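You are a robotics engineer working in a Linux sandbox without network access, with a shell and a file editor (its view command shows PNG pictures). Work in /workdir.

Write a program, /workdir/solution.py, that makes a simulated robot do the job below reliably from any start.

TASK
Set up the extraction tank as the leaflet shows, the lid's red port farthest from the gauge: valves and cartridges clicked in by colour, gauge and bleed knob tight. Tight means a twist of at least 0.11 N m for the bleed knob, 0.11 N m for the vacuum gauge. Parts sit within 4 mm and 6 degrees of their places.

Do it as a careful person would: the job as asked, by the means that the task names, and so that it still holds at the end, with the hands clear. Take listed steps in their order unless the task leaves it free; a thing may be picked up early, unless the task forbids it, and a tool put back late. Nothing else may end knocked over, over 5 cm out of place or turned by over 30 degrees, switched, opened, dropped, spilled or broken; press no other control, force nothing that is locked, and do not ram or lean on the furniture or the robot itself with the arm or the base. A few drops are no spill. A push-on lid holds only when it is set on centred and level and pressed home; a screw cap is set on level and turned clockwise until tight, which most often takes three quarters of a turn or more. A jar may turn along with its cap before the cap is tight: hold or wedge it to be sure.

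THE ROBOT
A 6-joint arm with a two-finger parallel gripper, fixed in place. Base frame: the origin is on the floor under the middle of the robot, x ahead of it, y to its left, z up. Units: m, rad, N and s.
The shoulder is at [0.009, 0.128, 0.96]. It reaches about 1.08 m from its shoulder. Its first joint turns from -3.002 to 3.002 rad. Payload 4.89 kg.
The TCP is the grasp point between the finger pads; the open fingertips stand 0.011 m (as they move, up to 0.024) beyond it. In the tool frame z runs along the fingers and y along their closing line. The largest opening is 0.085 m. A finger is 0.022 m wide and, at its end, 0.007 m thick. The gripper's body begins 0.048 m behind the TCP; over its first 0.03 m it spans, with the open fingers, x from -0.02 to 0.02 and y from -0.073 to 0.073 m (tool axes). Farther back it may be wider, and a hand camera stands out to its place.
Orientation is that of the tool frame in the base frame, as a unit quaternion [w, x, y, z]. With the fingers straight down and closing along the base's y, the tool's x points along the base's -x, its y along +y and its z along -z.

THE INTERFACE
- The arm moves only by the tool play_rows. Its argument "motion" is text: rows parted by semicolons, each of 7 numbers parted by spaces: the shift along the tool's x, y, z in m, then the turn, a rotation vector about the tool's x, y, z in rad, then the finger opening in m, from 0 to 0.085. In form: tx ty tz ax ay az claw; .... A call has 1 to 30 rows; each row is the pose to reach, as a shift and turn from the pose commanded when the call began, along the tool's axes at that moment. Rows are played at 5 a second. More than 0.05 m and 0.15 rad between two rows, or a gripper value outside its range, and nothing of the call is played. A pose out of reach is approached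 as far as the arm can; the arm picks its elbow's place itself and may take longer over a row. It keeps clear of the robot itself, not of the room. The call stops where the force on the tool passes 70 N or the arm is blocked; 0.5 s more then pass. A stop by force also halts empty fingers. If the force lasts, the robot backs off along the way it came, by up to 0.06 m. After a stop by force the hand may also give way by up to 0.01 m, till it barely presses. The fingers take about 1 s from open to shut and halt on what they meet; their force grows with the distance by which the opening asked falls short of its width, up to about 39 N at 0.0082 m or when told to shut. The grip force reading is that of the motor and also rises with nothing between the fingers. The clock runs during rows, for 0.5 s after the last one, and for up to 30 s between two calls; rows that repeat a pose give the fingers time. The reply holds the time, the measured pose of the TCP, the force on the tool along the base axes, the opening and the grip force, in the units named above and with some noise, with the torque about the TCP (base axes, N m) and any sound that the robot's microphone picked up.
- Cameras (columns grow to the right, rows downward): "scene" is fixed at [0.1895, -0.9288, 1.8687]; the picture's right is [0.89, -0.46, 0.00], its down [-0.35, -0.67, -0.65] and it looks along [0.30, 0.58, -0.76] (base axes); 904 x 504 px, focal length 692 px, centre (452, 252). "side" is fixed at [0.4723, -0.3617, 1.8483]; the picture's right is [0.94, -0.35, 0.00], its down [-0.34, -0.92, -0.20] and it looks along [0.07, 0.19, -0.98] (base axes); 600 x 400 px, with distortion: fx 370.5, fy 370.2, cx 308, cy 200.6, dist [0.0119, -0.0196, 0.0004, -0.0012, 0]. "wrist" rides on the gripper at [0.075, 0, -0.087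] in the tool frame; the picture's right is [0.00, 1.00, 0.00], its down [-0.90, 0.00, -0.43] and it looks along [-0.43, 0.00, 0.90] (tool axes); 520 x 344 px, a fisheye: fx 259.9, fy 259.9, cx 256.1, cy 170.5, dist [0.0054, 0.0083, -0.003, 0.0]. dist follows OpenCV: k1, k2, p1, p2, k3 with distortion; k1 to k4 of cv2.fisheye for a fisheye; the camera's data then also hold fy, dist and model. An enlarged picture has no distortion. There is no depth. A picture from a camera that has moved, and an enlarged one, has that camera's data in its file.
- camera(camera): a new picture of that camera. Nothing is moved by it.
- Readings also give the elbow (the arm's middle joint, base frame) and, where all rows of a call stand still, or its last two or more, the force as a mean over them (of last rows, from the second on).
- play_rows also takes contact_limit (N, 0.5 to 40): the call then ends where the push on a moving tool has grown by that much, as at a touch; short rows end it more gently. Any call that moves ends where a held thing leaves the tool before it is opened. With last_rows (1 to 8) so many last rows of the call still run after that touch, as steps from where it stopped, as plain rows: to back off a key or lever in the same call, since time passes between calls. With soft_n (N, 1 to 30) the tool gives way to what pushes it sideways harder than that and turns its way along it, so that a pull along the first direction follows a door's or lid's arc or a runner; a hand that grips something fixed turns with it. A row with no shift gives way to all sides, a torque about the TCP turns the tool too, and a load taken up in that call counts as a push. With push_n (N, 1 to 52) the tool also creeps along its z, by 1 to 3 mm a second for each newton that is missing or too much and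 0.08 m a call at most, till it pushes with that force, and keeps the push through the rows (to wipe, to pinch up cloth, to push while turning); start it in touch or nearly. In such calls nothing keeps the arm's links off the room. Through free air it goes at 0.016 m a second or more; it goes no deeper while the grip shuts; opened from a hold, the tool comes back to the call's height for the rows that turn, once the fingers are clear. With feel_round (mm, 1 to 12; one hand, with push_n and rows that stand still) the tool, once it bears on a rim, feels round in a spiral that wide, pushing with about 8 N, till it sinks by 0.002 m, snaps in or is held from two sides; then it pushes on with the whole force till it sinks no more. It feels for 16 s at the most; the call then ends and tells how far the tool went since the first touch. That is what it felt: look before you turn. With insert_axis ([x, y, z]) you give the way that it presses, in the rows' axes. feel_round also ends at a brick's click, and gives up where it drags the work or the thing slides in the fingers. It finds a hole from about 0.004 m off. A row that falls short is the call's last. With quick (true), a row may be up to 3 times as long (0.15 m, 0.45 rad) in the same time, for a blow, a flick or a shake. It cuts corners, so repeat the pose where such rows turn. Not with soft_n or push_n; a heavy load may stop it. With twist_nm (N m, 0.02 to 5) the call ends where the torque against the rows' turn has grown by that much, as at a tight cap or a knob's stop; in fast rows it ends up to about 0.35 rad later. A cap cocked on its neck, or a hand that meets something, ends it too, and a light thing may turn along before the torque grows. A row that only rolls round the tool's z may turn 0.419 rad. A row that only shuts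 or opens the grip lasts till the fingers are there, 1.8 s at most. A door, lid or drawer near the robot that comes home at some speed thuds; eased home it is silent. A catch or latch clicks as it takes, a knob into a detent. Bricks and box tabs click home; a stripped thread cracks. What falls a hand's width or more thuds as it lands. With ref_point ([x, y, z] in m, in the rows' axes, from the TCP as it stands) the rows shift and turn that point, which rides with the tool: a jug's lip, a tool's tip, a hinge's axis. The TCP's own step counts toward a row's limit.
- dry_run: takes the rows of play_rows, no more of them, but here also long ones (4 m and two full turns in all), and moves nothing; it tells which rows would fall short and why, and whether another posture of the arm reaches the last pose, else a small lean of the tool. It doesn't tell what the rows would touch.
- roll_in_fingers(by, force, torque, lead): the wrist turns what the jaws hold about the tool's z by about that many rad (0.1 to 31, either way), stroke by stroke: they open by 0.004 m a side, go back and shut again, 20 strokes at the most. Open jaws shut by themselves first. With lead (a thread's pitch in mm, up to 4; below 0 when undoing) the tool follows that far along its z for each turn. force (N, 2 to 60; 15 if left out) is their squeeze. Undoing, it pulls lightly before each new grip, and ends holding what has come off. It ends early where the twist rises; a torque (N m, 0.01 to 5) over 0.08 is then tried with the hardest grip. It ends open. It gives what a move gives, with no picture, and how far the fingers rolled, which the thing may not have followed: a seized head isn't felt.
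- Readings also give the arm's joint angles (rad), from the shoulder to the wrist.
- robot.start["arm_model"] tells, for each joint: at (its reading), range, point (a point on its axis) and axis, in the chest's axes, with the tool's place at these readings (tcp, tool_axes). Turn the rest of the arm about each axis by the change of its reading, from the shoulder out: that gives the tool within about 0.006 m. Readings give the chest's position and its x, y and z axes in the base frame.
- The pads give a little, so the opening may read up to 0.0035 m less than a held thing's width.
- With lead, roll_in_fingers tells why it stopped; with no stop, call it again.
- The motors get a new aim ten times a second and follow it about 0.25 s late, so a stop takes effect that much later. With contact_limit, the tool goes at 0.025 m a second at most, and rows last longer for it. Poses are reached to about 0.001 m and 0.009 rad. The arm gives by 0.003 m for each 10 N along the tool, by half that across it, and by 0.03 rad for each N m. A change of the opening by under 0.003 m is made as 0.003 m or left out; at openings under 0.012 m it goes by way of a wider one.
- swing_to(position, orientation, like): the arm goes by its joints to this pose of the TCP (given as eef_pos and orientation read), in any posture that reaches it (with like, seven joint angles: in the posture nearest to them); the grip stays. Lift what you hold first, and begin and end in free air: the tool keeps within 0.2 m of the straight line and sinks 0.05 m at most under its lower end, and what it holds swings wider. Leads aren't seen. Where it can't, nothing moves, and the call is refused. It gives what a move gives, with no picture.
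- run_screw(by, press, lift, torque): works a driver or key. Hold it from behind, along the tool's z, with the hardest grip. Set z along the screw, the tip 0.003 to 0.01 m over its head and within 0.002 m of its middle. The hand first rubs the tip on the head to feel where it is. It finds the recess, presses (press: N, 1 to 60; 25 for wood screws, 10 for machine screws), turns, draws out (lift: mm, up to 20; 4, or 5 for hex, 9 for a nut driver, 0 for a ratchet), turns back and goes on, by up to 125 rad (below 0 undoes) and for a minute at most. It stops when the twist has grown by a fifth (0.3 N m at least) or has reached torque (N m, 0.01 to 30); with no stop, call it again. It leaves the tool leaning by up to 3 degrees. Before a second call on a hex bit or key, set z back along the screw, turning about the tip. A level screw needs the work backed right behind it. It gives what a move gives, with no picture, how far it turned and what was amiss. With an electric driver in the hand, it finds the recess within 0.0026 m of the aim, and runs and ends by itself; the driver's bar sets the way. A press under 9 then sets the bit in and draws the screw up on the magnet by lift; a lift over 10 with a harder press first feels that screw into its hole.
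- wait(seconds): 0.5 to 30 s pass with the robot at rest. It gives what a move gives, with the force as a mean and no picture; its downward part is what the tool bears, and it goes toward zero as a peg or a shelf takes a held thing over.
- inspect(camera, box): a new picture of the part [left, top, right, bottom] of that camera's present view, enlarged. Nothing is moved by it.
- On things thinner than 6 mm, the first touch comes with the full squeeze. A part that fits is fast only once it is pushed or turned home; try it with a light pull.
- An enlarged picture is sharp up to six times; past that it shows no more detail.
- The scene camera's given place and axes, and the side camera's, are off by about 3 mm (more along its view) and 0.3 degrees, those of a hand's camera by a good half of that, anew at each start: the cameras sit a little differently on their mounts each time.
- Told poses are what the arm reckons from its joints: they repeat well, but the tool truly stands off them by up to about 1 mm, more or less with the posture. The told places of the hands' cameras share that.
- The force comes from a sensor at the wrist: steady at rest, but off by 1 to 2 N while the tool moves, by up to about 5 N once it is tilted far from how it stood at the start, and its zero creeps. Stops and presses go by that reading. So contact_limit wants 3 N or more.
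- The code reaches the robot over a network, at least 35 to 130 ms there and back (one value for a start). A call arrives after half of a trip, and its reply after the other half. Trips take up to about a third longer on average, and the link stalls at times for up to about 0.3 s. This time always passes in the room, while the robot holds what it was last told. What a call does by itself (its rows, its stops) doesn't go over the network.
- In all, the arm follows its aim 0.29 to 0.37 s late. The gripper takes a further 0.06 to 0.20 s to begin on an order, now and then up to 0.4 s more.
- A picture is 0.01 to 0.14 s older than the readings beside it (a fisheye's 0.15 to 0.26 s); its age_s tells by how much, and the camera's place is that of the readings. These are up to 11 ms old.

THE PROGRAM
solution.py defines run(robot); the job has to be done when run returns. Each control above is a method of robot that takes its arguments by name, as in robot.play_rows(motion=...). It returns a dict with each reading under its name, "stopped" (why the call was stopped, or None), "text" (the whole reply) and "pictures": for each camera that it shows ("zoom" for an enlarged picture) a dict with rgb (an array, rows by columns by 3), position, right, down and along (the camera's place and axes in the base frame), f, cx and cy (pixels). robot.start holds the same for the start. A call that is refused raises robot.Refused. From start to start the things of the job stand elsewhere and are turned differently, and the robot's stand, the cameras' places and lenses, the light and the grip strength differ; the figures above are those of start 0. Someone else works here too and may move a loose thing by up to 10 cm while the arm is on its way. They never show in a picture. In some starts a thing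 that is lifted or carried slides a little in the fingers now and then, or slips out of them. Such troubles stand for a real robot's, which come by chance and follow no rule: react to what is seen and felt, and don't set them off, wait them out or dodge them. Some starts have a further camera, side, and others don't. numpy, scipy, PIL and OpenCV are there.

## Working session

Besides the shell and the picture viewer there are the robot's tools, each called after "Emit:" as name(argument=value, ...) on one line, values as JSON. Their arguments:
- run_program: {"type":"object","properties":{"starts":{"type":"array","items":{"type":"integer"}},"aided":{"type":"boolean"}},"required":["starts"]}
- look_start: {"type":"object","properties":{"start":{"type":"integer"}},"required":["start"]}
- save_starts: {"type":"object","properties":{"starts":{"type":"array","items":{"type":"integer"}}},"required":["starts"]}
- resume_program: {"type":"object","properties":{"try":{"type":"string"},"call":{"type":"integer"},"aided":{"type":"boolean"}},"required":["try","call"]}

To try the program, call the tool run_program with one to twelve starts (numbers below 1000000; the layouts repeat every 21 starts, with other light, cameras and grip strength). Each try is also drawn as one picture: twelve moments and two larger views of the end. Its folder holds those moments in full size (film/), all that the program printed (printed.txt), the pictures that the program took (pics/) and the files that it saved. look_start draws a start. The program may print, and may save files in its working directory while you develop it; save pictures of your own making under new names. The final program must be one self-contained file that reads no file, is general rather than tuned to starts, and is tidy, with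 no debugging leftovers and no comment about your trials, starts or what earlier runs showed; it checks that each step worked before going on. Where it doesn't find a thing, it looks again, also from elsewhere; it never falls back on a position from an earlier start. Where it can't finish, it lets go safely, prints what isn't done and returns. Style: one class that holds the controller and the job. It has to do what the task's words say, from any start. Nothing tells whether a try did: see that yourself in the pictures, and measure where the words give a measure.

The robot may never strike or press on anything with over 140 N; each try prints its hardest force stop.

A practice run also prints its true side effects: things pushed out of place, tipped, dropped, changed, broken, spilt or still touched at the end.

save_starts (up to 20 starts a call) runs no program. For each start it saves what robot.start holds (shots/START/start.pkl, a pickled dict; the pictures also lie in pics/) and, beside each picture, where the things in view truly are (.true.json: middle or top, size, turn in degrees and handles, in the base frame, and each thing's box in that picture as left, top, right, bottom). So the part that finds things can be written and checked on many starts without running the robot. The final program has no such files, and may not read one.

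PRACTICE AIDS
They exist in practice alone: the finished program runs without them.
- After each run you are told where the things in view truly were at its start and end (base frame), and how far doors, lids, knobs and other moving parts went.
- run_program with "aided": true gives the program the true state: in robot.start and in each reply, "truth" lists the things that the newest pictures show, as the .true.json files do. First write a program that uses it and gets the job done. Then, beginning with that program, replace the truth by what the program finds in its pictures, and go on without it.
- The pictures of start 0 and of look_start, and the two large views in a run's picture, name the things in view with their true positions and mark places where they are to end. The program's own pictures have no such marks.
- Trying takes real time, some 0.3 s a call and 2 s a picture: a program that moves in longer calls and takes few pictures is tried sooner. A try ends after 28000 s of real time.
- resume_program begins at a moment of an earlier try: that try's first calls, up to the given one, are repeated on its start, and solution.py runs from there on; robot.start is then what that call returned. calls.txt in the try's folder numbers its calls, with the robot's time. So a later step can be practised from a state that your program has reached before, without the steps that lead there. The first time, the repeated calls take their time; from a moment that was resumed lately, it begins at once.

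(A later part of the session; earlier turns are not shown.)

```bash
cd /workdir; cat src/e_hand.py
```

```text
    # ------------------------------------------------------------ taking and carrying

    def creep(self, target, limit=4.0):
        """Moves slowly to a pose, but only up to a touch; gives the distance that is left."""
        self.glide(target, step=0.003, contact_limit=limit)
        return np.linalg.norm(target[:3, 3] - self.tool[:3, 3])

    def holding(self):
        if self.held is None:
            return False
        least = 0.0025 if self.held.grip.angle is None else self.held.grip.width - 0.0035
        return least < self.width < self.held.grip.width + 0.0025

    def check_hold(self):
        if not self.holding():
            raise Trouble(f'the {self.held.thing.name} is not between the fingers')

    def take(self, plan):
        """Grips a thing as planned and lifts it."""
        thing, model = plan.thing, plan.thing.model
        self.opening = plan.take.opening
        self.travel(raised(plan.take.tool, 0.03))
        views = [self.picture(apply(thing.pose, model.middle), model.size + 0.012)]
        self.claim(views, self.others(thing))
        pose = self.refit_at_rest(thing, views)
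        quality = match(model, pose, views)
        self.note('late', thing, pose, quality, views, thing.pose)
        if quality < 0.6 * model.least:
            thing.pose = None
            raise Trouble(f'the {thing.name} is no longer where it was')
        target = pose @ inverse(thing.pose) @ plan.take.tool
        thing.pose = target @ plan.in_hand
        self.home_in(raised(target, 0.028))
        if self.creep(target) > 2.5 * MM:
            raise Trouble(f'the fingers met something beside the {thing.name}')
        if self.reply['stopped']:
            self.glide(raised(self.tool, MM))
        plan.in_hand = centred(inverse(self.tool) @ thing.pose, plan.grip)
        self.held = plan
        self.set_opening(0.0)
        self.note('closed', thing)
        self.check_hold()
        if self.creep(raised(self.tool, 0.025), 10) > 5 * MM:
            raise Trouble(f'the {thing.name} did not come up')
        self.check_hold()
        thing.pose = None

    def refit_at_rest(self, thing, views):
        """A thing's pose after it may have rolled or rocked a little."""
        if thing.model.flat or is_standing(thing.pose):
            return thing.pose
        start = spun(thing.pose, 1)[0]
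        pose = fit_edges(thing.model, start, views, [2e-4, 0.002, 2e-4, 0.05, 0.003, 1e-4], (3, 2, 1.2, 0.8, 0.5))
        return pose @ inverse(start) @ thing.pose

    def check_in_hand(self):
        """Measures how the held thing sits between the fingers."""
        self.check_hold()
        held, model = self.held, self.held.thing.model
        pose = self.tool @ held.in_hand
        views = [self.picture(apply(pose, model.middle), model.size + 0.012)]
        spread = [0.002, 0.002, 0.002, 0.05, 0.05, 0.05] if model.flat else [0.001, 0.0002, 0.002, 0.005, 0.05, 1e-4]
        fitted = fit_edges(model, pose, views, spread, (3, 2, 1.2, 0.8, 0.5, 0.3))
        self.note('in hand', held.thing, fitted, match(model, fitted, views), views, pose)
        held.idle_force = self.force
        if model.flat:
            held.in_hand = inverse(self.tool) @ fitted

    def tool_for(self, pose):
        """The tool's pose that brings the held thing to a pose."""
        return pose @ inverse(self.held.in_hand)

    def lower(self, goal, depth, rise=0.0):
        """Carries the held thing over a goal that lies at a depth and lowers it up to a touch,
        or to a rise above the goal; gives how high above the goal it then is."""
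        self.travel(self.tool_for(raised(goal, depth + 0.015)))
        self.check_in_hand()
        self.home_in(self.tool_for(raised(goal, depth + 0.005)))
        self.creep(self.tool_for(raised(goal, rise or -0.003)))
        self.check_hold()
        self.note('lowered %.1f' % (1e3 * self.height_over(goal)), self.held.thing)
        return self.height_over(goal)

    def height_over(self, goal):
        return (self.tool @ self.held.in_hand)[2, 3] - goal[2, 3]

    def feel_round(self, radius):
        """Feels round with the held thing, pushing lightly downwards, until it sinks in."""
        down = [round(-value, 4) for value in self.tool[2, :3]]
        self.play([self.aim] * 8, push_n=6, insert_axis=down, feel_round=radius)
        self.check_hold()

    def bear_down(self, loads):
        """Pushes the held thing down with one load after the other, giving way to the sides, until
        it clicks or is as low as planned; gives how high above its goal it then is."""
        held = self.held
        self.pause()
        for load in loads:
            if self.has_clicked or self.height_over(held.goal) < held.rise + 0.3 * MM:
                break
            excess = (self.force - held.idle_force - load * Z) @ self.tool[:3, :3]
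            self.play([self.aim @ frame(share * self.GIVE * excess) for share in (0.5, 1)], contact_limit=40)
            self.pause()
            self.note('bear %d h %.1f dF %s' % (load, 1e3 * self.height_over(held.goal), (self.force - held.idle_force).round(1)), held.thing)
        self.check_hold()
        return self.height_over(held.goal)

    def let_go(self, opening):
        """Opens the fingers and draws them up; notes where the thing was left."""
        self.held.thing.pose = self.tool @ self.held.in_hand
        self.held = None
        self.set_opening(opening)
        self.glide(raised(self.tool, 0.03), step=0.01)

    # ------------------------------------------------------------ making room

    def resting_poses(self, thing, upright):
        """Poses, upright or lying, in which a thing has the most room on the robot's side of the mat."""
        model = thing.model
        ground = relief(self.mat, self.others(thing))
        room = MM * cv2.distanceTransform(np.uint8(np.abs(ground.heights[1]) < MM), cv2.DIST_L2, 5)
        places = level_grid((-0.2, -0.36), (-0.06, 0.34), 0.005).reshape(-1, 1, 3)
        turns = [frame(turn=angle * Z) for angle in (0, np.pi)] if upright else [
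            frame(turn=angle * Z) @ frame(turn=-np.pi / 2 * Y) for angle in (0, -0.7, 0.7)]
        poses = []
        for pose in (turn @ frame(-model.middle) for turn in turns):
            corners = apply(pose, model.corners)
            cells = np.int32(((places + corners)[..., :2] - RELIEF_CORNER) / MM)
            merit = np.minimum(room[cells[..., 0], cells[..., 1]].min(1), 0.06)
            merit -= 0.03 * np.linalg.norm(places[:, 0] - (-0.15, 0, 0), axis=1)
            poses.append(self.mat @ frame(places[merit.argmax(), 0] - corners[:, 2].min() * Z) @ pose)
        return poses

    def set_down(self, goal):
        self.lower(goal, 0.0)
        self.let_go(self.held.give.opening)

    def restage(self, thing):
        """Moves a thing to a free spot, upright if it has to be and can be; tells whether there was a way."""
        model = thing.model
        grips = across_grips(model)
        ways = [(True, grips)] * (model.kind not in ('valve', 'cartridge'))
        ways += [(False, grips), (False, rough_grips(model))] * (not model.flat)
        for upright, grips in ways:
            if plan := self.plan(thing, self.resting_poses(thing, upright), grips):
                self.note(f'restage upright={upright} angle={plan.grip.angle}', thing)
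                self.take(plan)
                self.set_down(plan.goal)
                return True
        return False

    def make_room(self, thing):
        """Moves a thing that can't be taken as needed to a free spot, or else what lies nearest to it."""
        if self.restage(thing):
            return
        middle = apply(thing.pose, thing.model.middle)
        gaps = [(np.linalg.norm(apply(other.pose, other.model.corners) - middle, axis=1).min(), other)
                for other in self.loose() if other is not thing and other.pose is not None]
        for gap, other in sorted(gaps, key=lambda pair: pair[0]):
            if gap < 0.07 and self.examine(other) and self.restage(other):
                return
        raise Trouble(f'there is no room for the fingers at the {thing.name}')

    def fetch(self, thing, goals, rise):
        """Takes a thing in such a way that it can be brought to one of the goals."""
        for _ in range(5):
            if plan := self.plan(thing, goals, across_grips(thing.model), rise):
                self.note(f'plan angle={np.degrees(plan.grip.angle):.0f} firm={plan.grip.firmness:.1f} foot={plan.grip.foot * 1e3:.1f} rise={plan.rise * 1e3:.1f} merit={plan.merit:.1f} open={plan.take.opening * 1e3:.1f}', thing)
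                self.take(plan)
                return plan
            self.make_room(thing)
            self.locate(thing)
        raise Trouble(f'the {thing.name} could not be taken')

    def recover(self):
        """Brings the hand up and empties it after a step went wrong."""
        held = self.held
        if self.holding() and held.thing.pose is None and self.creep(raised(self.tool, 0.02), 8) < 0.005:
            upright = is_standing(self.tool @ held.in_hand)
            spins = [0] if held.thing.model.flat else np.linspace(0, 2 * np.pi, 24, endpoint=False)
            goals = [goal @ frame(turn=spin * Z) for goal in self.resting_poses(held.thing, upright) for spin in spins]
            goal = min(goals, key=lambda goal: self.tool_for(goal)[2, 2] - self.reachable(self.tool_for(goal))
                       + 0.05 * abs(self.posture(self.tool_for(goal)).roll))
            with contextlib.suppress(Trouble):
                self.set_down(goal)
        if self.held:
            self.held = None
            self.set_opening(held.give.opening)
        self.glide(raised(self.tool, max(self.ceiling() - self.lowest(self.tool), 0.01)), step=0.01)
```

```bash
cd /workdir; cat src/f_steps.py
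```

```text
    # ------------------------------------------------------------ checking the tank

    def seat_of(self, thing):
        """The pose in which a thing is to end."""
        kind, first_word = thing.model.kind, thing.name.split()[0]
        if kind in ('knob', 'gauge'):
            return self.tank.pose @ frame(np.array(TANK_PORTS[thing.name]) * MM - 0.01 * Z)
        if kind in ('holder', 'lid'):
            return self.tank.pose @ frame((0.03 if kind == 'holder' else 0.09) * Z)
        if kind == 'vial':
            return self.holder.pose @ frame((0, VIAL_HOLES[thing.name] * MM, -0.02))
        return self.lid.pose @ frame((0, LID_PORTS[first_word] * MM, -0.02 if kind == 'valve' else 0.007))

    def look_down(self, radius=0.085, distance=0.22):
        """Pictures of both halves of the tank from above."""
        halves = [apply(self.tank.pose, (0, y, 0.085)) for y in (-0.07, 0.07)]
        halves.sort(key=lambda point: np.linalg.norm(point - self.tool[:3, 3]))
        return [self.view_from(point, radius, distance) for point in halves]

    def mask(self, views, kinds):
        """Copies of the views, without the things of these kinds that are in their places."""
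        copies = [Record(**{**vars(view), 'inner': view.inner.copy(), 'unclaimed': view.clear.copy()}) for view in views]
        for view, thing in itertools.product(copies, self.things.values()):
            if thing.placed and thing.model.kind in kinds:
                blank(view, view.inner, thing.model, thing.pose)
                blank(view, view.unclaimed, thing.model, thing.pose)
        return copies

    def follow_tank(self):
        """Measures the tank anew, with all that sits on it, as it may have slid; gives the views."""
        for radius, distance, reach in ((0.085, 0.22, 0.025), (0.2, 0.36, 0.11), (0.085, 0.22, 0.025)):
            views = self.look_down(radius, distance)
            base = self.lid if self.lid.placed else self.tank
            if base is self.lid:
                pose, quality = settle(LID, base.pose, self.mask(views, ('valve', 'cartridge')))
                if quality > 0.4 and (lean(pose) > 0.025 or pose[2, 3] - self.tank.pose[2, 3] > 0.094):
                    self.note('LID OFF', self.lid, pose, quality, views, base.pose)
                pose = frame(np.r_[pose[:2, 3], base.pose[2, 3]], heading(pose) * Z)
            else:
                pose, quality = fit_rim(base.pose, self.mask(views, ('knob', 'gauge')), reach)
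            self.note('follow', Record(name=base.name, model=LID if base is self.lid else RIM), pose, quality, views, base.pose)
            if quality > 0.4:
                shift = pose @ inverse(base.pose)
                for thing in self.things.values():
                    if thing.placed:
                        thing.pose = shift @ thing.pose
                if reach < 0.1:
                    return views
        raise Trouble('the tank is no longer where it was')

    def sits(self, thing, pose, slack=0.0):
        """Whether a pose is a thing's place, or that up to some slack above it."""
        local = inverse(self.seat_of(thing)) @ pose
        is_turned = thing is self.lid and abs(heading(local)) > 0.1
        return (np.linalg.norm(local[:2, 3]) < 4 * MM and -4 * MM < local[2, 3] < 4 * MM + slack
                and lean(pose) < (0.03 if thing.model.flat else 0.08 + 6 * slack) and not is_turned)

    def is_seen_seated(self, thing, views):
        """Whether the views show a thing in its place; if so, its pose is brought up to date."""
        model, seat = thing.model, self.seat_of(thing)
        above = {'holder': ('vial',), 'lid': ('valve', 'cartridge')}.get(model.kind, ())
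        views = [view for view in self.mask(views, above) if share_in_view(view, model, seat) > 0.3]
        if model.flat:
            pose, quality = settle(model, thing.pose, views)
        else:
            pose = fit_edges(model, seat, views, [0.001, 0.001, 0.001, 0.02, 0.02, 1e-4], (1.5, 1, 0.6))
            quality = match(model, pose, views)
        self.note('confirm', thing, pose, quality, views, seat)
        if quality < model.least or not self.sits(thing, pose):
            return False
        thing.pose = pose if model.flat else seat
        return True

    # ------------------------------------------------------------ the steps of the leaflet

    def screwing_hand(self, thing):
        """How far the fingers may turn to either side at a port, and the tool's pose by that angle
        and by the height that the thread has yet to go."""
        is_gauge = thing.model.kind == 'gauge'
        grip = frame((0.032 if is_gauge else 0.015) * Z, np.pi * Y) @ frame(-fingertip(2 * thing.model.grip[0]) * Z)
        middle = min((self.seat_of(thing) @ frame(turn=side * np.pi / 2 * Z) @ grip for side in (1, -1)),
                     key=lambda tool: abs(self.posture(tool).roll))
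        return 0.42 if is_gauge else 0.7, lambda angle, height: raised(middle, max(height, 0)) @ frame(turn=angle * Z)

    def start_thread(self, thing):
        """Sets the knob or the gauge on its port and turns it until the thread holds it."""
        seat = self.seat_of(thing)
        swing, tool_at = self.screwing_hand(thing)
        lowest_foot = 0.03 if thing.model.kind == 'gauge' else 0.012
        plan = self.fetch(thing, [seat], lambda grip: 0.0 if grip.angle == 0 and grip.foot > lowest_foot else None)
        height = self.lower(frame(seat[:3, 3], heading(tool_at(-swing, 0) @ plan.in_hand) * Z), 0.01)
        for _ in range(3):
            if not 0.001 < height < 0.014:
                break
            start, slack = self.aim, self.force[2]
            self.play([start @ frame(share * 2 * swing * THREAD_LEAD * Z, share * 2 * swing * Z)
                       for share in np.linspace(0, 1, 12)], twist_nm=0.1)
            self.play([raised(self.aim, 0.002)] * 6)
            pull = slack - self.force[2]
            self.play([raised(self.aim, -0.002)])
            self.note(f'pull {pull:.1f}', thing)
            if pull > 2.5:
                thing.placed = True
                self.let_go(plan.grip.width + 0.007)
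                thing.pose = raised(seat, height - 2 * swing * THREAD_LEAD)
                return
            self.glide(raised(start, 0.002))
            self.feel_round(3)
            height = self.height_over(seat)
        raise Trouble(f'the thread of the {thing.name} did not take')

    def tighten(self, thing):
        """Screws the knob or the gauge down, stroke by stroke, until the wrist feels it tight."""
        swing, tool_at = self.screwing_hand(thing)
        wide = 2 * thing.model.grip[0] + 0.007
        height = thing.pose[2, 3] - self.seat_of(thing)[2, 3]
        angles = np.linspace(-swing, swing, int(2 * swing / 0.135) + 2)
        self.opening = wide
        self.travel(tool_at(swing, height + 0.02))
        self.home_in(tool_at(swing, height + 0.02))
        if self.creep(tool_at(swing, height)) > 2.5 * MM:
            raise Trouble(f'the fingers met something at the {thing.name}')
        angle, idle, twists = swing, [], []
        for _ in range(80):
            back = [tool_at(step, height) for step in (angle, *angles[angles <= angle][::-1], -swing, -swing)]
            self.play(back, [wide] * (len(back) - 2) + [0.0] * 2)
            if abs(self.width + 0.007 - wide) > 0.004:
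                raise Trouble(f'the fingers did not find the {thing.name} on its port')
            idle.append(self.reply['torque'][2])
            angle = swing
            if not self.play([tool_at(step, height - (step + swing) * THREAD_LEAD) for step in angles], twist_nm=0.07):
                angle = heading(inverse(tool_at(0, 0)) @ self.tool)
                twists = twists[-1:]
                while angle < swing + 0.05 and not self.is_tight(twists):
                    angle += 0.02
                    self.play([tool_at(angle, height - (angle + swing) * THREAD_LEAD)] * 2)
                    twists.append(self.reply['torque'][2] - np.mean(idle[-10:]))
                self.note(f'twists {np.round(twists, 2)} h {height * 1e3:.1f} n {len(idle)}', thing)
            height -= (angle + swing) * THREAD_LEAD
            if self.is_tight(twists) or height < -0.005:
                break
        self.set_opening(wide)
        self.glide(raised(self.tool, 0.03), step=0.01)
        thing.pose = raised(self.seat_of(thing), max(height, 0))
        if not self.is_tight(twists) or height > 0.003:
            raise Trouble(f'the {thing.name} did not come tight')
        self.follow_tank()

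    @staticmethod
    def is_tight(twists):
        return len(twists) > 0 and (twists[-1] > 2 * TIGHT or len(twists) > 2 and np.mean(twists[-3:]) > 1.35 * TIGHT)

    def set_in(self, thing):
        """Lowers the holder, a vial or the lid into its place."""
        seat, kind = self.seat_of(thing), thing.model.kind
        goals = [seat, seat @ frame(turn=np.pi * Z)] if kind == 'holder' else [seat]
        plan = self.fetch(thing, goals, lambda grip: 0.0 if abs(grip.angle) < 0.3 else None)
        depth = {'holder': 0.072, 'vial': 0.02, 'lid': 0.008}[kind]
        if 2.8 * MM < self.lower(plan.goal, depth) < depth + 3 * MM:
            self.feel_round(4)
            self.creep(self.tool_for(raised(plan.goal, -0.003)))
            self.note('felt %.1f' % (1e3 * self.height_over(plan.goal)), self.held.thing)
        if abs(self.height_over(plan.goal)) > 2.8 * MM:
            raise Trouble(f'the {thing.name} did not go into its place')
        self.let_go(plan.give.opening)
        thing.placed = True

    def look_over(self, thing):
        """Makes sure by sight that the holder, a vial or the lid sits in its place."""
        views = self.follow_tank()
        if thing.model.kind == 'vial':
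            self.is_seen_seated(self.holder, views)
        if not self.is_seen_seated(thing, views):
            thing.placed = False
            raise Trouble(f'the {thing.name} does not sit in its place')

    def plug_in(self, thing):
        """Sticks a valve into its port of the lid, or a cartridge into its valve."""
        stem = thing.model.prisms[0].high

        def rise(grip):
            needed = max(stem + 0.0015 - grip.foot, 0.0)
            return needed if needed <= (0.01 if thing.model.kind == 'valve' else 0) else None

        plan = self.fetch(thing, [self.seat_of(thing)], rise)
        if self.lower(plan.goal, stem, plan.rise) > stem + 3 * MM:
            raise Trouble(f'the {thing.name} met something above its place')
        if self.bear_down((6, 9)) > stem - MM:
            self.feel_round(4)
        if self.bear_down((9, 12)) > stem - 2 * MM:
            raise Trouble(f'the {thing.name} did not go into its place')
        self.bear_down((15,) if plan.rise else range(18, 52, 4))
        self.note('stuck %.1f' % (1e3 * self.height_over(plan.goal)), thing)
        self.let_go(plan.give.opening)
        thing.placed = True

    def pressing_hand(self, point):
        """The tool's pose, leaning no more than the arm's reach asks for, whose shut fingertips rest on a point."""
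        outward = self.posture(frame(point, np.pi * Y)).outward
        facing = frame(point, np.arctan2(outward[1], outward[0]) * Z)
        for tilt in np.arange(0, 0.7, 0.1):
            edge = np.array([0, 0.007 * (tilt > 0), fingertip(0.0)])
            tool = facing @ frame(turn=-tilt * Y) @ frame(turn=np.pi / 2 * Z) @ frame(turn=np.pi * Y) @ frame(-edge)
            if self.reachable(raised(tool, 0.04)):
                break
        return tool

    def press_home(self, thing):
        """Presses a valve or a cartridge with the shut fingertips, ever harder, until it clicks."""
        seat, stem = self.seat_of(thing), thing.model.prisms[0].high
        tool = self.pressing_hand(apply(seat, thing.model.corners[:, 2].max() * Z))
        self.travel(raised(tool, stem + 0.008))
        self.set_opening(0.0)
        self.home_in(raised(tool, stem + 0.008))
        self.creep(raised(tool, -0.004))
        thing.placed = -0.003 < self.tool[2, 3] - tool[2, 3] < stem
        self.note('press touch %.1f' % (1e3 * (self.tool[2, 3] - tool[2, 3])), thing)
        if not thing.placed:
            raise Trouble(f'the {thing.name} does not stand in its place')
        for depth in np.arange(0.002, 0.018, 0.003):
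            self.play(self.line(self.aim, raised(tool, -depth), 0.0015) + [raised(tool, -depth)] * 2, contact_limit=40)
            self.note('press %.0f %.1f' % (1e3 * depth, 1e3 * (self.tool[2, 3] - tool[2, 3])), thing)
            if self.has_clicked or self.force[2] > 48:
                break
        thing.placed = self.has_clicked or -0.004 < self.tool[2, 3] - tool[2, 3] < 0.001
        self.glide(raised(self.tool, 0.04), step=0.01)
        if not thing.placed:
            raise Trouble(f'the {thing.name} did not click in')
        thing.pose = seat
        self.follow_tank()

    def do_step(self, thing):
        """Puts a thing in its place, unless it is there already, and finishes that step."""
        kind, self.has_clicked = thing.model.kind, False
        place, finish = ((self.start_thread, self.tighten) if kind in ('knob', 'gauge') else
                         (self.plug_in, self.press_home) if kind in ('valve', 'cartridge') else
                         (self.set_in, self.look_over))
        if not thing.placed:
            self.locate(thing)
            slack = 0.0 if place == self.set_in else thing.model.prisms[0].high - 0.005
            thing.placed = self.sits(thing, thing.pose, slack)
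        if not thing.placed:
            place(thing)
        finish(thing)
        thing.done = True

    def undone(self):
        """The things still to do, in the leaflet's order. Among those of one kind, the ones that
        gave trouble come last, and the highest first, as they are most in the way of the others."""
        things = [thing for thing in self.things.values() if thing is not self.tank and not thing.done]
        return sorted(things, key=lambda thing: (ORDER.index(thing.model.kind), thing.troubles // 2,
                                                 0 if thing.pose is None else -self.top(thing)))

    def last_look(self):
        """Takes up again any cartridge that is not seen in its place."""
        views = [self.view_from(apply(self.lid.pose, (0, y, 0.045)), 0.09, 0.28, tilt=0.75) for y in (-0.03, 0.03)]
        for thing in self.things.values():
            if thing.model.kind == 'cartridge' and not self.is_seen_seated(thing, views):
                thing.placed = thing.done = False
                thing.troubles += 1

    def work(self):
        """Does the steps of the leaflet, going on from a clear state whenever one goes wrong."""
        if self.mat is None:
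            self.survey(self.find_tank())
        is_upset = False
        while undone := self.undone():
            if undone[0].troubles >= self.TRIES:
                raise Trouble(f'the {undone[0].name} could not be put in its place')
            try:
                if is_upset:
                    self.recover()
                    self.follow_tank()
                is_upset = False
                self.do_step(undone[0])
                if len(undone) == 1:
                    self.last_look()
            except (Trouble, self.robot.Refused) as trouble:
                self.note(f'TROUBLE {trouble}')
                undone[0].troubles += 1
                is_upset = True

    def run(self):
        """Does the job, leaves the hand empty and clear, and tells how it went."""
        try:
            self.work()
        except (Trouble, self.robot.Refused) as trouble:
            print(f'Stopped: {trouble}.')
        if self.mat is not None:
            with contextlib.suppress(Trouble, self.robot.Refused):
                self.recover()
                self.glide(self.drawn_in(raised(self.tool, 0.05)))
        names = ', '.join(thing.name for thing in self.undone())
        print(f'Not done: {names}.' if names else 'The tank is set up.')


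def run(robot):
    TankSetup(robot).run()
```

```bash
cd /workdir; cat src/b_vision.py
```

```text
# ---------------------------------------------------------------- pictures

def ramp(values, low, high):
    return np.clip((values - low) / (high - low), 0, 1)


def surface_maps(rgb, pixel):
    """For each of SURFACES, how much each pixel looks like it, from -1 to 1; pixel is a pixel's size."""
    hue, saturation, value = cv2.split(cv2.cvtColor(cv2.GaussianBlur(rgb, (0, 0), 0.6), cv2.COLOR_RGB2HSV))

    def tint(middle, spread, least):
        off = np.abs((hue - middle + 180) % 360 - 180)
        return ramp(off, spread + 3, spread - 3) * ramp(saturation, least - 0.1, least + 0.1) * ramp(value, 0.06, 0.14)

    reach = int(0.03 / pixel) | 1
    around = cv2.morphologyEx(value, cv2.MORPH_CLOSE, np.ones((reach, reach), np.uint8))
    pale = ramp(saturation, 0.26, 0.14)
    maps = dict(red=tint(357, 14, 0.45), yellow=tint(54, 13, 0.45), green=tint(125, 32, 0.4),
                blue=tint(225, 17, 0.5), brass=tint(58, 28, 0.38), brown=0.35 + 0.65 * tint(19, 13, 0.35),
                black=ramp(value, 0.42, 0.26) * ramp(saturation * value, 0.085, 0.05),
                white=pale * ramp(value, 0.35, 0.55), mat=tint(186, 20, 0.25),
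                hole=ramp(value / (around + 0.01), 0.9, 0.75) * ramp(saturation, 0.45, 0.3),
                grey=ramp(saturation, 0.33, 0.2))
    return np.array([2 * maps[name] - 1 for name in SURFACES], np.float32)


def make_view(picture, distance):
    """A picture without distortion, made ready for matching things about that far away."""
    rgb = picture['rgb'].astype(np.float32) / 255
    camera = frame(picture['position'], np.array([picture['right'], picture['down'], picture['along']]).T)
    maps = surface_maps(rgb, distance / picture['f'])
    return Record(rgb=rgb, told=camera, camera=camera, f=picture['f'], pixel=distance / picture['f'],
                  centre=np.array([picture['cx'], picture['cy']]) - 0.5, clear=np.ones(rgb.shape[:2], np.uint8),
                  lab=cv2.GaussianBlur(cv2.cvtColor(rgb, cv2.COLOR_RGB2Lab), (0, 0), 0.8),
                  maps=maps, vivid=maps[:SURFACES.index('white')].max(0) > 0.2)


def project(view, points):
    local = (points - view.camera[:3, 3]) @ view.camera[:3, :3]
    return view.centre + view.f * local[..., :2] / np.maximum(local[..., 2:], 0.01)


def sample(image, pixels):
    """The image's values at a two-dimensional array of pixel positions; zero outside it."""
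    return cv2.remap(image, pixels.astype(np.float32), None, cv2.INTER_LINEAR)


def fill_hull(image, pixels, value):
    cv2.fillConvexPoly(image, cv2.convexHull(np.clip(pixels * 16, -1e5, 1e5).astype(np.int32)), value, shift=4)


def blank(view, mask, model, pose):
    """Clears the pixels of a thing in a mask."""
    for part in model.prisms:
        if part.colour != 'glass':
            fill_hull(mask, project(view, apply(pose, part.corners)), 0)


def claim_pixels(view, model, pose):
    """Marks the pixels of a thing as explained, but for those of coloured things lying on its white parts."""
    for part in model.prisms:
        if part.colour != 'glass':
            covered = np.zeros_like(view.clear)
            fill_hull(covered, project(view, apply(pose, part.corners)), 1)
            view.unclaimed[(covered > 0) & ~(view.vivid & (model.flat and part.colour in ('white', None)))] = 0


def share_in_view(view, model, pose):
    return sample(view.clear, project(view, apply(pose, model.corners))[None]).mean()


def colour_match(model, pose, views):
    """The area over which the views agree with the shape's colours less that where they don't,
    and that as a share of all that is seen of it. White counts less, as many things are white."""
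    agreed = seen = anchor_seen = anchor_whole = 0.0
    anchor_label = SURFACES.index(model.anchor.colour) + 1
    for view in views:
        pixels = project(view, apply(pose, model.corners))
        low = np.maximum(pixels.min(0), 0).astype(int)
        high = np.minimum(pixels.max(0) + 2, view.clear.shape[::-1]).astype(int)
        if (high <= low).any():
            continue
        window = np.s_[low[1]:high[1], low[0]:high[0]]
        eye = (view.camera[:3, 3] - pose[:3, 3]) @ pose[:3, 2]
        outlines = np.split(pixels - low, np.cumsum([len(part.corners) for part in model.prisms])[:-1])
        labels = np.zeros((high - low)[::-1], np.uint8)
        for part, outline in sorted(zip(model.prisms, outlines),
                                    key=lambda pair: -max(pair[0].low - eye, eye - pair[0].high)):
            if part.colour != 'glass' and (part.high > part.low or eye > part.high):
                fill_hull(labels, outline, SURFACES.index(part.colour) + 1 if part.colour else 0)
        anchor_whole += np.count_nonzero(labels * view.clear[window] == anchor_label)
        labels *= view.unclaimed[window]
        anchor_seen += np.count_nonzero(labels == anchor_label)
        area = (np.linalg.norm(apply(pose, model.middle) - view.camera[:3, 3]) / view.f) ** 2
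        for colour in {part.colour for part in model.prisms} & set(SURFACES):
            index = SURFACES.index(colour)
            values = view.maps[index][window][labels == index + 1]
            weight = area * (1.0 if colour != 'white' else 0.7 if model.kind == 'gauge' else 0.25)
            agreed += weight * values.sum()
            seen += weight * len(values)
    return agreed, agreed / (seen + 1e-9) * (1 if model.flat else ramp(anchor_seen / (anchor_whole + 1), 0.1, 0.35))


def climb(score, pose, pivot, steps, rounds=3):
    """Moves a pose to where a score is highest, by ever smaller steps along and about its own axes."""
    best = score(pose)
    moves = [move for move in np.diag(steps) if move.any()]
    for scale in 0.5 ** np.arange(rounds):
        for _ in range(12):
            before = best
            for move in moves:
                for sign in (scale, -scale):
                    trial = nudged(pose, sign * move, pivot)
                    if (value := score(trial)) > best:
                        best, pose = value, trial
                        break
            if best == before:
                break
    return pose


def fit_colours(model, pose, views, steps, rounds=3):
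    """Moves a pose to where the shape's colours match best."""
    pivot = model.middle if model.flat else anchor_point(model)
    return climb(lambda trial: colour_match(model, trial, views)[0], pose, pivot, steps, rounds)


def fit_rim(pose, views, reach):
    """Fits the tank's pose to the outline of its glass rim and block, which are paler than the mat.

    Gives the pose and the share of the outline in view that shows so.
    """
    edges = visible_edges(RIM, Z, 3 * MM)
    edges = edges[np.abs(edges[:, 1] + RIM.anchor.half[1]) > MM]
    points, outward = edges[:, :3], np.cross(Z, edges[:, 3:])
    chromas = [np.linalg.norm(view.lab[..., 1:], axis=2) + 3 for view in views]

    def contrasts(trial, gaps, shifts=np.zeros(1)):
        """How much paler it is inside than outside each point, shifted across its edge, and how often it is seen."""
        total = count = 0
        middles = points + shifts[:, None, None] * np.abs(outward)
        for (view, chroma), gap in itertools.product(zip(views, chromas), gaps):
            outside, inside = (project(view, apply(trial, middles + side * MM * outward)) for side in (gap, -gap))
            seen = np.sum((apply(inverse(trial), view.camera[:3, 3]) - points) * outward, 1) < 0.004
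            seen = seen * sample(view.inner, outside) * sample(view.inner, inside)
            total += seen * np.clip(1 - sample(chroma, inside) / (sample(chroma, outside) + 1e-6), -0.3, 0.3)
            count += seen
        return total, count

    shifts = np.arange(-reach, reach, MM)
    trials = []
    for angle in np.arange(-6 * reach, 6 * reach, 0.008):
        turned = pose @ frame(turn=angle * Z)
        sums = contrasts(turned, (1, 2.5, 4.5), shifts)[0] @ np.abs(outward[:, :2])
        trials.append((sums.max(0).sum(), turned @ frame(np.r_[shifts[sums.argmax(0)], 0])))
    pose = climb(lambda trial: contrasts(trial, (0.3, 0.6))[0].sum(), max(trials, key=lambda pair: pair[0])[1],
                 RIM.middle, [0.5 * MM, 0.5 * MM, 0, 0, 0, 0.004], 4)
    total, count = contrasts(pose, (1,))
    return pose, total.sum() / (0.3 * count.sum() + 1)


def anchor_point(model):
    return np.r_[model.anchor.at, (model.anchor.low + model.anchor.high) / 2]


def measure_edges(model, pose, view, reach):
    """Looks for the shape's edges within reach of where the pose puts them.

    Gives the edge points, the edges' normals in the picture, how far along these the edges
    were found in pixels, and how distinct they were.
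    """
    eye = apply(inverse(pose), view.camera[:3, 3])
    pixel = np.linalg.norm(eye - model.middle) / view.f
    edges = visible_edges(model, eye, max(0.8 * MM, 4 * pixel))
    points = apply(pose, edges[:, :3])
    pixels = project(view, points)
    usable = sample(view.inner, pixels[None])[0] > 0
    points, pixels, edges = points[usable], pixels[usable], edges[usable]
    if not len(points):
        return points, pixels, np.zeros(0), np.zeros(0)
    along = unit(project(view, points + 1e-4 * edges[:, 3:] @ pose[:3, :3].T) - pixels)
    normals = np.c_[-along[:, 1], along[:, 0]]
    span = max(2.0, reach / pixel)
    offsets = np.arange(-np.ceil(span) - 1, np.ceil(span) + 1.1, 0.5)
    lines = pixels[:, None] + normals[:, None] * offsets[:, None]
    profile = sum(sample(view.lab, lines + shift * along[:, None]) for shift in (-1.5, 0, 1.5)) / 3
    slope = np.linalg.norm((profile[:, 2:] - profile[:, :-2]) * (0.7, 1, 1), axis=2)
    left, middle, right = slope[:, :-2], slope[:, 1:-1], slope[:, 2:]
    peaks = np.sqrt(middle) * (middle >= left) * (middle >= right) * np.exp(-(offsets[2:-2] / span) ** 2)
    best = np.arange(len(points)), peaks.argmax(1)
    fine = (right - left)[best] / (4 * np.maximum((2 * middle - left - right)[best], 1e-6))
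    strength = ramp(middle[best], 0.6, 3.0) * (peaks[best] > 0)
    return points, normals, offsets[2:-2][best[1]] + np.clip(fine, -0.5, 0.5), strength


def edge_equations(model, pose, view, reach):
    """Weighted linear equations for a nudge of the pose (6 columns) and of the camera (6 more),
    scaled to the error that an edge may well have."""
    points, normals, offsets, strength = measure_edges(model, pose, view, reach)
    local = apply(inverse(view.camera), points)
    gradient = view.f / local[:, 2:] * np.c_[normals, -np.sum(normals * local[:, :2], 1) / local[:, 2]]
    own = gradient @ view.camera[:3, :3].T @ pose[:3, :3]
    arm = apply(inverse(pose), points) - model.middle
    matrix = np.hstack([own, np.cross(arm, own), -gradient, -np.cross(local, gradient)])
    error = np.maximum(0.7, 0.4 * reach * view.f / local[:, 2])
    return matrix / error[:, None], offsets / error, strength * min(0.5, 100 / (len(points) + 1))


def robust_step(matrix, offsets, strength, drift, spread):
    """Solves edge equations, distrusting large offsets, with the total drift kept within spread."""
    step = np.zeros(len(spread))
    for width in (3, 2, 1, 1):
        weights = strength / (1 + ((offsets - matrix @ step) / width) ** 2) ** 2
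        step = np.linalg.solve(matrix.T @ (matrix * weights[:, None]) + np.diag(spread ** -2.0),
                               matrix.T @ (weights * offsets) - drift / spread ** 2)
    return step


def fit_edges(model, pose, views, spread, reaches=(2.0, 1.2, 0.8, 0.5, 0.4)):
    """Fits a pose to the edges in the views; spread is how far it may be off along and about its axes."""
    drift = np.zeros(6)
    for reach in reaches:
        matrix, offsets, strength = map(np.concatenate, zip(*[
            edge_equations(model, pose, view, reach * MM) for view in views]))
        step = robust_step(matrix[:, :6], offsets, strength, drift, np.array(spread))
        pose, drift = nudged(pose, step, model.middle), drift + step
    return pose


def fit_camera(things, views, correction, reaches):
    """Fits the poses of level things and the hand camera's place on its mount together.

    Gives the new correction of the camera's told place, and sets the views' cameras by it.
    """
    spread = np.r_[np.tile([0.005, 0.005, 0.005, 1e-4, 1e-4, 0.05], len(things)), [0.002] * 3, [0.003] * 3]
    for reach in reaches:
        for view in views:
            view.camera = view.told @ correction
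        rows = []
        for (index, thing), view in itertools.product(enumerate(things), views):
            matrix, offsets, strength = edge_equations(thing.model, thing.pose, view, reach * MM)
            own = np.kron(np.eye(len(things))[index], matrix[:, :6])
            rows.append((np.hstack([own, matrix[:, 6:]]), offsets, strength))
        drift = np.r_[np.zeros(6 * len(things)), correction[:3, 3], rotation_vector(correction)]
        steps = robust_step(*map(np.concatenate, zip(*rows)), drift, spread).reshape(-1, 6)
        for thing, step in zip(things, steps):
            thing.pose = nudged(thing.pose, step, thing.model.middle)
        correction = correction @ frame(steps[-1, :3], steps[-1, 3:])
    return correction


def edge_match(model, pose, views):
    """The share of the shape's visible edges that the views show."""
    found = []
    for view in views:
        _, _, offsets, strength = measure_edges(model, pose, view, 0.5 * MM)
        found.append(strength * (np.abs(offsets) < max(0.9, 0.35 * MM / view.pixel)))
    found = np.concatenate(found)
    return found.mean() if len(found) else 0.0


def spots(model, views, region, count):
    """The places where the views best agree on a patch of the colour and size of the shape's anchor.

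    region is the mat's pose and two opposite corners of a rectangle in its plane.
    """
    origin, low, high = region
    cell = 2.5 * MM
    levels = np.arange(0.008, 0.035, 0.005) if model.flat else np.arange(0, 0.066, 0.006)
    grid = level_grid(low, high, cell)
    radii = np.hypot(*np.mgrid[-12:13, -12:13]) * cell / model.anchor.radius
    is_ring = model.kind == 'gauge'
    kernel = np.exp(-((radii - 0.85) / 0.15) ** 2 if is_ring else -2 * radii ** 2)
    images = []
    for view in views:
        image = np.maximum(view.maps[SURFACES.index(model.anchor.colour)], 0) * view.unclaimed
        image = cv2.blur(cv2.dilate(image, np.ones((5, 5))) if is_ring else image, (3, 3))
        images.append(np.dstack([image, view.unclaimed.astype(np.float32)]))
    volume = []
    for level in levels:
        points = apply(origin, grid + level * Z)
        seen = sum(sample(image, project(view, points)) for view, image in zip(views, images))
        volume.append(cv2.filter2D(seen[..., 0] / np.maximum(seen[..., 1] + 0.2, 2), -1, kernel / kernel.sum()))
    volume = np.array(volume)
    places = []
    while len(places) < count and volume.max() > 0.12:
        k, i, j = np.unravel_index(volume.argmax(), volume.shape)
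        places.append(apply(origin, grid[i, j] + levels[k] * Z))
        volume[:, np.linalg.norm(grid - grid[i, j], axis=2) < 1.2 * model.anchor.radius + 6 * MM] = 0
    return places


def guesses_at(model, place):
    """The poses, coarsely, in which a thing may be when its anchor was spotted at a place."""
    if model.flat:
        return [frame(place, angle * Z) @ frame(-anchor_point(model)) for angle in np.radians(np.arange(0, 360, 7.5))]
    turns = [frame(turn=angle * Z) @ frame(turn=tip * Y)
             for tip, step in ((np.pi / 2, 22.5), (np.pi / 4, 45)) for angle in np.radians(np.arange(0, 360, step))]
    poses = [frame(place) @ turn @ frame(-anchor_point(model)) for turn in turns + [frame(), frame(turn=np.pi * Y)]]
    return poses + [raised(pose, share * (model.anchor.low - model.anchor.high))
                    for pose in poses[-2:] for share in (0.25, 0.5)]


def is_standing(pose):
    return abs(pose[2, 2]) > np.cos(0.35)


def stood_up(model, pose):
    """A round thing's pose with its axis set exactly vertical."""
    turn = frame(turn=np.pi * Y * (pose[2, 2] < 0))
    return frame(apply(pose, anchor_point(model))) @ turn @ frame(-anchor_point(model))


def best_views(model, pose, views, count=4):
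    """The views that show a thing from nearest by."""
    showing = [view for view in views if share_in_view(view, model, pose) > 0.6]
    return sorted(showing, key=lambda view: np.linalg.norm(view.camera[:3, 3] - pose[:3, 3]))[:count]


def match(model, pose, views):
    """How well the views show a shape at a pose, from 0 to 1."""
    return (max(colour_match(model, pose, views)[1], 0) + edge_match(model, pose, views)) / 2


def settle(model, pose, views):
    """Fits a roughly known pose of a thing at rest to the views; gives it with how well it matches."""
    if model.flat:
        pose = fit_colours(model, pose, views, [3 * MM, 3 * MM, 4 * MM, 0, 0, 0.04])
        tilt = 1e-4 if model.kind == 'tank' else 0.1
        spread = [0.01, 0.01, 0.01, tilt, tilt, 0.1]
        pose = fit_edges(model, pose, views, spread, (5, 4, 3, 3, 2, 2))
    else:
        if not is_standing(pose):
            pose = fit_colours(model, pose, views, [2.5 * MM, 2.5 * MM, 2.5 * MM, 0.16, 0.16, 0])
        tilt = 1e-4 if is_standing(pose) else 0.2
        if is_standing(pose):
            pose = fit_colours(model, stood_up(model, pose), views, [2.5 * MM, 2.5 * MM, 4 * MM, 0, 0, 0])
        spread = [0.003, 0.003, 0.003, tilt, tilt, 1e-4]
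        pose = fit_edges(model, pose, views, spread, (3, 2.5))
    pose = fit_edges(model, pose, views, spread)
    return pose, match(model, pose, views)


def mouth_up(pose, views):
    """A vial's pose, or else the vial end for end, whichever puts its mouth where the views show a lip."""
    def evidence(trial):
        facing = [view for view in views if unit(apply(inverse(trial), view.camera[:3, 3]) - VIAL_MOUTH.middle)[2] > 0.4]
        return edge_match(VIAL_MOUTH, trial, facing) - 0.35 if facing else 0.0

    log('mouth', [round(evidence(p), 2) for p in (pose, nudged(pose, np.r_[0, 0, 0, np.pi * X], VIAL.middle))])
    return max(pose, nudged(pose, np.r_[0, 0, 0, np.pi * X], VIAL.middle), key=evidence)


def oddness(model, pose, mat):
    """How much a pose speaks against itself: upside down, floating, or sunk into the bench or a stand."""
    local = inverse(mat) @ pose
    foot = apply(local, model.corners)[:, 2].min()
    body = apply(local, model.anchor.corners)
    sunk = 0 if is_standing(pose) else min(prism_distance(stand, body).min() for stand in MAT.prisms[1:])
    return (0.12 * (pose[2, 2] < -0.94) + 0.2 * ramp(sunk, -0.002, -0.006)
            + 0.3 * (ramp(foot, -0.011, -0.03) + ramp(foot, 0.016, 0.04)))


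def search(model, views, region, known=()):
    """The pose, clear of known things, at which a shape best matches the views within a region
    of the bench, and how well it does."""
    guesses = []
    for place in spots(model, views, region, {'holder': 20, 'gauge': 12}.get(model.kind, 7)):
        near = sorted(views, key=lambda view: np.linalg.norm(view.camera[:3, 3] - place))
        near = [view for view in near if sample(view.clear, project(view, place)[None, None])[0, 0]][:4]
        scored = sorted(((colour_match(model, pose, near)[0] / max(len(near), 2), pose)
                         for pose in guesses_at(model, place)), key=lambda pair: -pair[0])
        guesses += scored[:1] + [pair for pair in scored if pair[1][2, 2] > 0.99 and pair is not scored[0]][:1]

    def judged(pose):
        if len(near := best_views(model, pose, views)) < 2:
            return None, 0.0
        pose, quality = settle(model, pose, near)
        if any(overlap(model, pose, *other) for other in known):
            return None, 0.0
        return pose, quality - oddness(model, pose, region[0])

    guesses = sorted(guesses, key=lambda pair: -pair[0])[:24 if model.kind == 'gauge' else 7]
    results = [judged(pose) for _, pose in guesses]
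    pose, quality = max([(None, 0.0)] + results, key=lambda pair: pair[1])
    if pose is None or model.flat:
        return pose, quality
    turns = [np.pi * X] if is_standing(pose) else [pose[2, :3] * quarter * np.pi / 2 for quarter in (1, 2, 3)]
    results = [judged(nudged(pose, np.r_[0, 0, 0, turn], anchor_point(model))) for turn in turns]
    return max([(pose, quality)] + results, key=lambda pair: pair[1])


def overlap(first, first_pose, second, second_pose):
    """Whether two shapes would stand in one another."""
    def inside(model, pose, point):
        return min(prism_distance(part, apply(inverse(pose), point)) for part in model.prisms) < 3 * MM

    return (inside(first, first_pose, apply(second_pose, anchor_point(second)))
            or inside(second, second_pose, apply(first_pose, anchor_point(first))))


def identify(things, views, region, known):
    """Searches the views for things, the most distinct first, each claiming its pixels."""
    found = {}
    while things:
        distinct = [thing for thing in things if found.get(id(thing.model), (None, 0))[1] > 0.65]
        for thing in distinct or things:
            if id(thing.model) not in found:
                found[id(thing.model)] = search(thing.model, views, region, known)
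        thing = max(distinct or things, key=lambda thing: found[id(thing.model)][1] - thing.model.least)
        pose, quality = found.pop(id(thing.model))
        if quality < thing.model.least:
            return
        thing.pose, known = pose, known + [(thing.model, pose)]
        for view in views:
            claim_pixels(view, thing.model, pose)
        things = [other for other in things if other is not thing]
        found = {id(other.model): rival for other in things if (rival := found.get(id(other.model)))
                 and rival[1] > 0.65 and not overlap(thing.model, pose, other.model, rival[0])}
```

```bash
cd /workdir; cat dev/notes.py; cat dev/lg.sh; cat dev/nv.py; cat dev/t_truth.py; ls runs | tail -12; ls runs/026_start17 | head -20
```

```text
import json, os, pickle, base64, zlib
_count = [0]
_calls = [0]
def _tname(n):
    if n.startswith('vial ') and n != 'vial holder': return 'collecting vial'
    return {'lid': 'tank lid'}.get(n, n.replace(' valve', ' flow valve'))
_STD = ('clock', 'eef_pos', 'orientation', 'ft_force', 'mean force', 'torque', 'width', 'grip_force', 'joint', 'elbow', 'chest', 'stopped in', 'stops so far')
def _note(self, what, thing=None, pose=None, quality=None, views=(), before=None):
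    out = f"[{self.reply.get('clock', 0):.0f}|{_calls[0]}] {what} {thing.name if thing else ''}"
    if pose is not None:
        c = apply(pose, thing.model.middle)
        out += f' at {(c * 1e3).round(1)} tilt {np.degrees(lean(pose)):.1f} q {quality:.2f}'
        if before is not None:
            d = inverse(before) @ pose
            out += f' moved {((apply(d, thing.model.middle) - thing.model.middle) * 1e3).round(1)} {np.degrees(rotation_vector(d)).round(1)}'
        T = [t for t in (getattr(self, 'truth', None) or []) if t['name'] == _tname(thing.name)]
        if T:
            t = min(T, key=lambda t: np.linalg.norm(c - t['centre']))
            out += f" | err {((c - t['centre']) * 1e3).round(1)} tilt {t.get('tilt')}"
    elif not views:
        r = self.reply
        out += f" tcp {(self.tool[:3, 3] * 1e3).round(1)} w {self.width * 1e3:.1f} F {self.force.round(1)} T {r['torque']} {(r['stopped'] or '')[8:60]} "
        out += ' / '.join(l for l in r['text'].split('\n') if not l.startswith(_STD))[:300]
    if views:
        ims = []
        for v in views:
            im = (v.rgb * 255).astype(np.uint8)
            if pose is not None:
                e = visible_edges(thing.model, apply(inverse(pose), v.camera[:3, 3]), 5 * v.pixel)
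                for p in project(v, apply(pose, e[:, :3])):
                    cv2.circle(im, tuple(int(x) for x in np.round(p)), 1, (255, 0, 255), -1)
            ims.append(cv2.resize(im, (520, 520)))
        _count[0] += 1
        name = f"n{_count[0]:03d}_{what.split()[0]}_{thing.name.replace(' ', '') if thing else ''}"
        cv2.imwrite(name + '.jpg', np.hstack(ims)[..., ::-1])
        if KEEP_VIEWS:
            pickle.dump(dict(pose=pose, before=before, name=thing and thing.name, mat=self.mat, tank=self.tank.pose, truth=getattr(self, 'truth', None),
                             things={n: (t.pose, t.placed) for n, t in self.things.items()},
                             views=[dict(jpg=cv2.imencode('.jpg', (v.rgb * 255).round().astype(np.uint8), [1, 97])[1], told=v.camera, f=v.f, centre=v.centre, pixel=v.pixel, clear=zlib.compress(v.clear.tobytes()), tool=v.tool, unclaimed=zlib.compress(v.unclaimed.tobytes())) for v in views]), open(name + '.pkl', 'wb'))
        out += f' ({_count[0]})'
    LOG.write(out + '\n'); LOG.flush()
KEEP_VIEWS = True
LOG = open('log.txt', 'w')
def log(*a):
    LOG.write(' '.join(str(x) for x in a) + '\n'); LOG.flush()
TankSetup.note = _note
class _Spy:
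    def __init__(self, robot, job): self.__dict__.update(_r=robot, _j=job)
    def __getattr__(self, name):
        f = getattr(self._r, name)
        if not callable(f) or name == 'Refused': return f
        def call(**k):
            r = f(**k)
            _calls[0] += 1
            if r.get('truth'): self._j.truth = r['truth']
            extra = [l for l in r['text'].split('\n') if 'sound' in l or 'heard' in l or 'left the tool' in l or 'short' in l or 'blocked' in l or 'passed' in l or 'feel_round' in k and ('went' in l or 'stopped in' in l)]
            if extra: log(f'    call {_calls[0]} {name}:', ' / '.join(extra)[:250])
            return r
        return call
def _save(self, tag):
    state = {k: v for k, v in self.__dict__.items() if k not in ('robot', 'things', 'tank', 'lid', 'holder', 'reply', 'lens', 'truth', 'held')}
    state['lens'] = {k: (v if k != 'rgb' else np.zeros(v.shape[:2] + (0,))) for k, v in self.lens.items()}
    state['_things'] = {n: {k: v for k, v in vars(t).items() if k != 'model'} for n, t in self.things.items()}
    state['_calls'] = _calls[0]
    pickle.dump(state, open(f'cp{_calls[0]:04d}.state', 'wb'))
    log(f'== checkpoint {_calls[0]} {tag}')
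_init = TankSetup.__init__
def _new_init(self, robot):
    global RESUME
    if not robot.start.get('clock'): RESUME = None
    if RESUME:
        TankSetup.learn_arm = lambda self: None
    _init(self, robot); self.robot = _Spy(robot, self)
    if RESUME:
        state = pickle.loads(base64.b64decode(RESUME))
        for n, d in state.pop('_things').items(): vars(self.things[n]).update(d)
        _calls[0] = state.pop('_calls')
        self.__dict__.update(state)
TankSetup.__init__ = _new_init
_attempt = TankSetup.do_step
def _new_attempt(self, thing):
    _save(self, f'before {thing.name}')
    if STOP and thing.name.startswith(STOP): raise SystemExit
    if thing.troubles >= MAX_TROUBLES: raise SystemExit
    return _attempt(self, thing)
TankSetup.do_step = _new_attempt
MAX_TROUBLES = 5
#!/bin/bash
# lg.sh run [grep -v pattern]
sed -E 's/ tcp \[[^]]*\]//; s/ T \[[^]]*\]//; s/in row [0-9]+: the force on the tool changed by as much.*/touch/; s/  +/ /g; s/\[ /[/g' /workdir/runs/$1*/log.txt | grep -Ev "${2:-^$}" | cut -c1-${W:-200}
"""load saved note pickles"""
import sys,glob,pickle,zlib
exec(''.join(open(f).read() for f in sorted(glob.glob('/workdir/src/*.py'))))
np.set_printoptions(suppress=True,precision=2,linewidth=160)
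MODELS={'tank': TANK, 'lid': LID, 'vial holder': HOLDER, 'vacuum gauge': GAUGE,'bleed knob':KNOB}
MODELS.update({f'{c} cartridge': cartridge_shape(c) for c in LID_PORTS}); MODELS.update({f'{c} valve': valve_shape(c) for c in LID_PORTS})
MODELS.update({f'vial {n}':VIAL for n in range(1,5)})
def nload(path):
    if not path.endswith('.pkl'):
        run,n=path.split(':'); path=glob.glob(f'/workdir/runs/{run}*/n{int(n):03d}_*.pkl')[0] if '_' not in run else glob.glob(f'/workdir/runs/{run}/n{int(n):03d}_*.pkl')[0]
    d=Record(**pickle.load(open(path,'rb'))); vs=[]
    for v in d.views:
        rgb=cv2.imdecode(v['jpg'],1) if 'jpg' in v else v['rgb']
        T=v['told']
        w=make_view(dict(rgb=rgb,position=T[:3,3],right=T[:3,0],down=T[:3,1],along=T[:3,2],f=v['f'],cx=v['centre'][0]+.5,cy=v['centre'][1]+.5),v['pixel']*v['f'])
        un=lambda b: np.frombuffer(zlib.decompress(b),np.uint8).reshape(rgb.shape[:2]).copy() if isinstance(b,bytes) else b
        w.clear=un(v['clear']); w.unclaimed=un(v['unclaimed']); w.tool=v['tool']
        w.inner=cv2.erode(w.clear,np.ones((9,9),np.uint8),borderValue=0); vs.append(w)
    d.views=vs; d.model=MODELS.get(d.name); d.path=path
    return d
def ndraw(v,items=(),pts=None,size=None,crop=None):
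    im=(v.rgb*255).astype(np.uint8).copy()
    for model,pose in items:
        e=visible_edges(model,apply(inverse(pose),v.camera[:3,3]),6*v.pixel)
        for p in project(v,apply(pose,e[:,:3])): cv2.circle(im,tuple(int(x) for x in np.round(p*16)),12,(255,0,255),-1,cv2.LINE_AA,4)
    if pts is not None:
        for p in project(v,pts): cv2.circle(im,tuple(int(x) for x in np.round(p*16)),16,(255,0,0),-1,cv2.LINE_AA,4)
    if crop is not None:
        c,r=crop; p=project(v,c); h=r/ (np.linalg.norm(c-v.camera[:3,3])/v.f)
        s=(size or 400)/(2*h); im=cv2.warpAffine(im,np.array([[s,0,-s*(p[0]-h)],[0,s,-s*(p[1]-h)]]),(size or 400,)*2,flags=cv2.INTER_CUBIC)
    elif size: im=cv2.resize(im,(size,size))
    return im
def show(ims,cols=None,out='/tmp/a.png'):
    cols=cols or len(ims); ims=list(ims)+[np.zeros_like(ims[0])]*(-len(ims)%cols)
    cv2.imwrite(out,np.vstack([np.hstack(ims[i:i+cols]) for i in range(0,len(ims),cols)])[...,::-1])
"""plans from true poses of the saved starts"""
import sys,json,time,pickle
exec(open('/workdir/dev/nv.py').read())
def log(*a): pass
TankSetup.note=lambda *a,**k: None
class R:
    def __init__(s,i): s.start=pickle.load(open(f'/workdir/shots/{i}/start.pkl','rb'))
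def truth(i): return json.load(open(f'/workdir/shots/{i}/pics/000_scene.true.json'))['things']
024_start0
025_start0
026_start1
026_start12
026_start14
026_start15
026_start17
026_start2
026_start3
026_start4
026_start5
026_start7
calls.txt
cp0055.state
cp0160.state
cp0312.state
cp0344.state
cp0379.state
cp0412.state
cp0447.state
cp0482.state
cp0519.state
cp0596.state
cp0653.state
cp0706.state
cp0730.state
cp0784.state
cp0863.state
cp0918.state
cp0979.state
cp1031.state
cp1047.state
```

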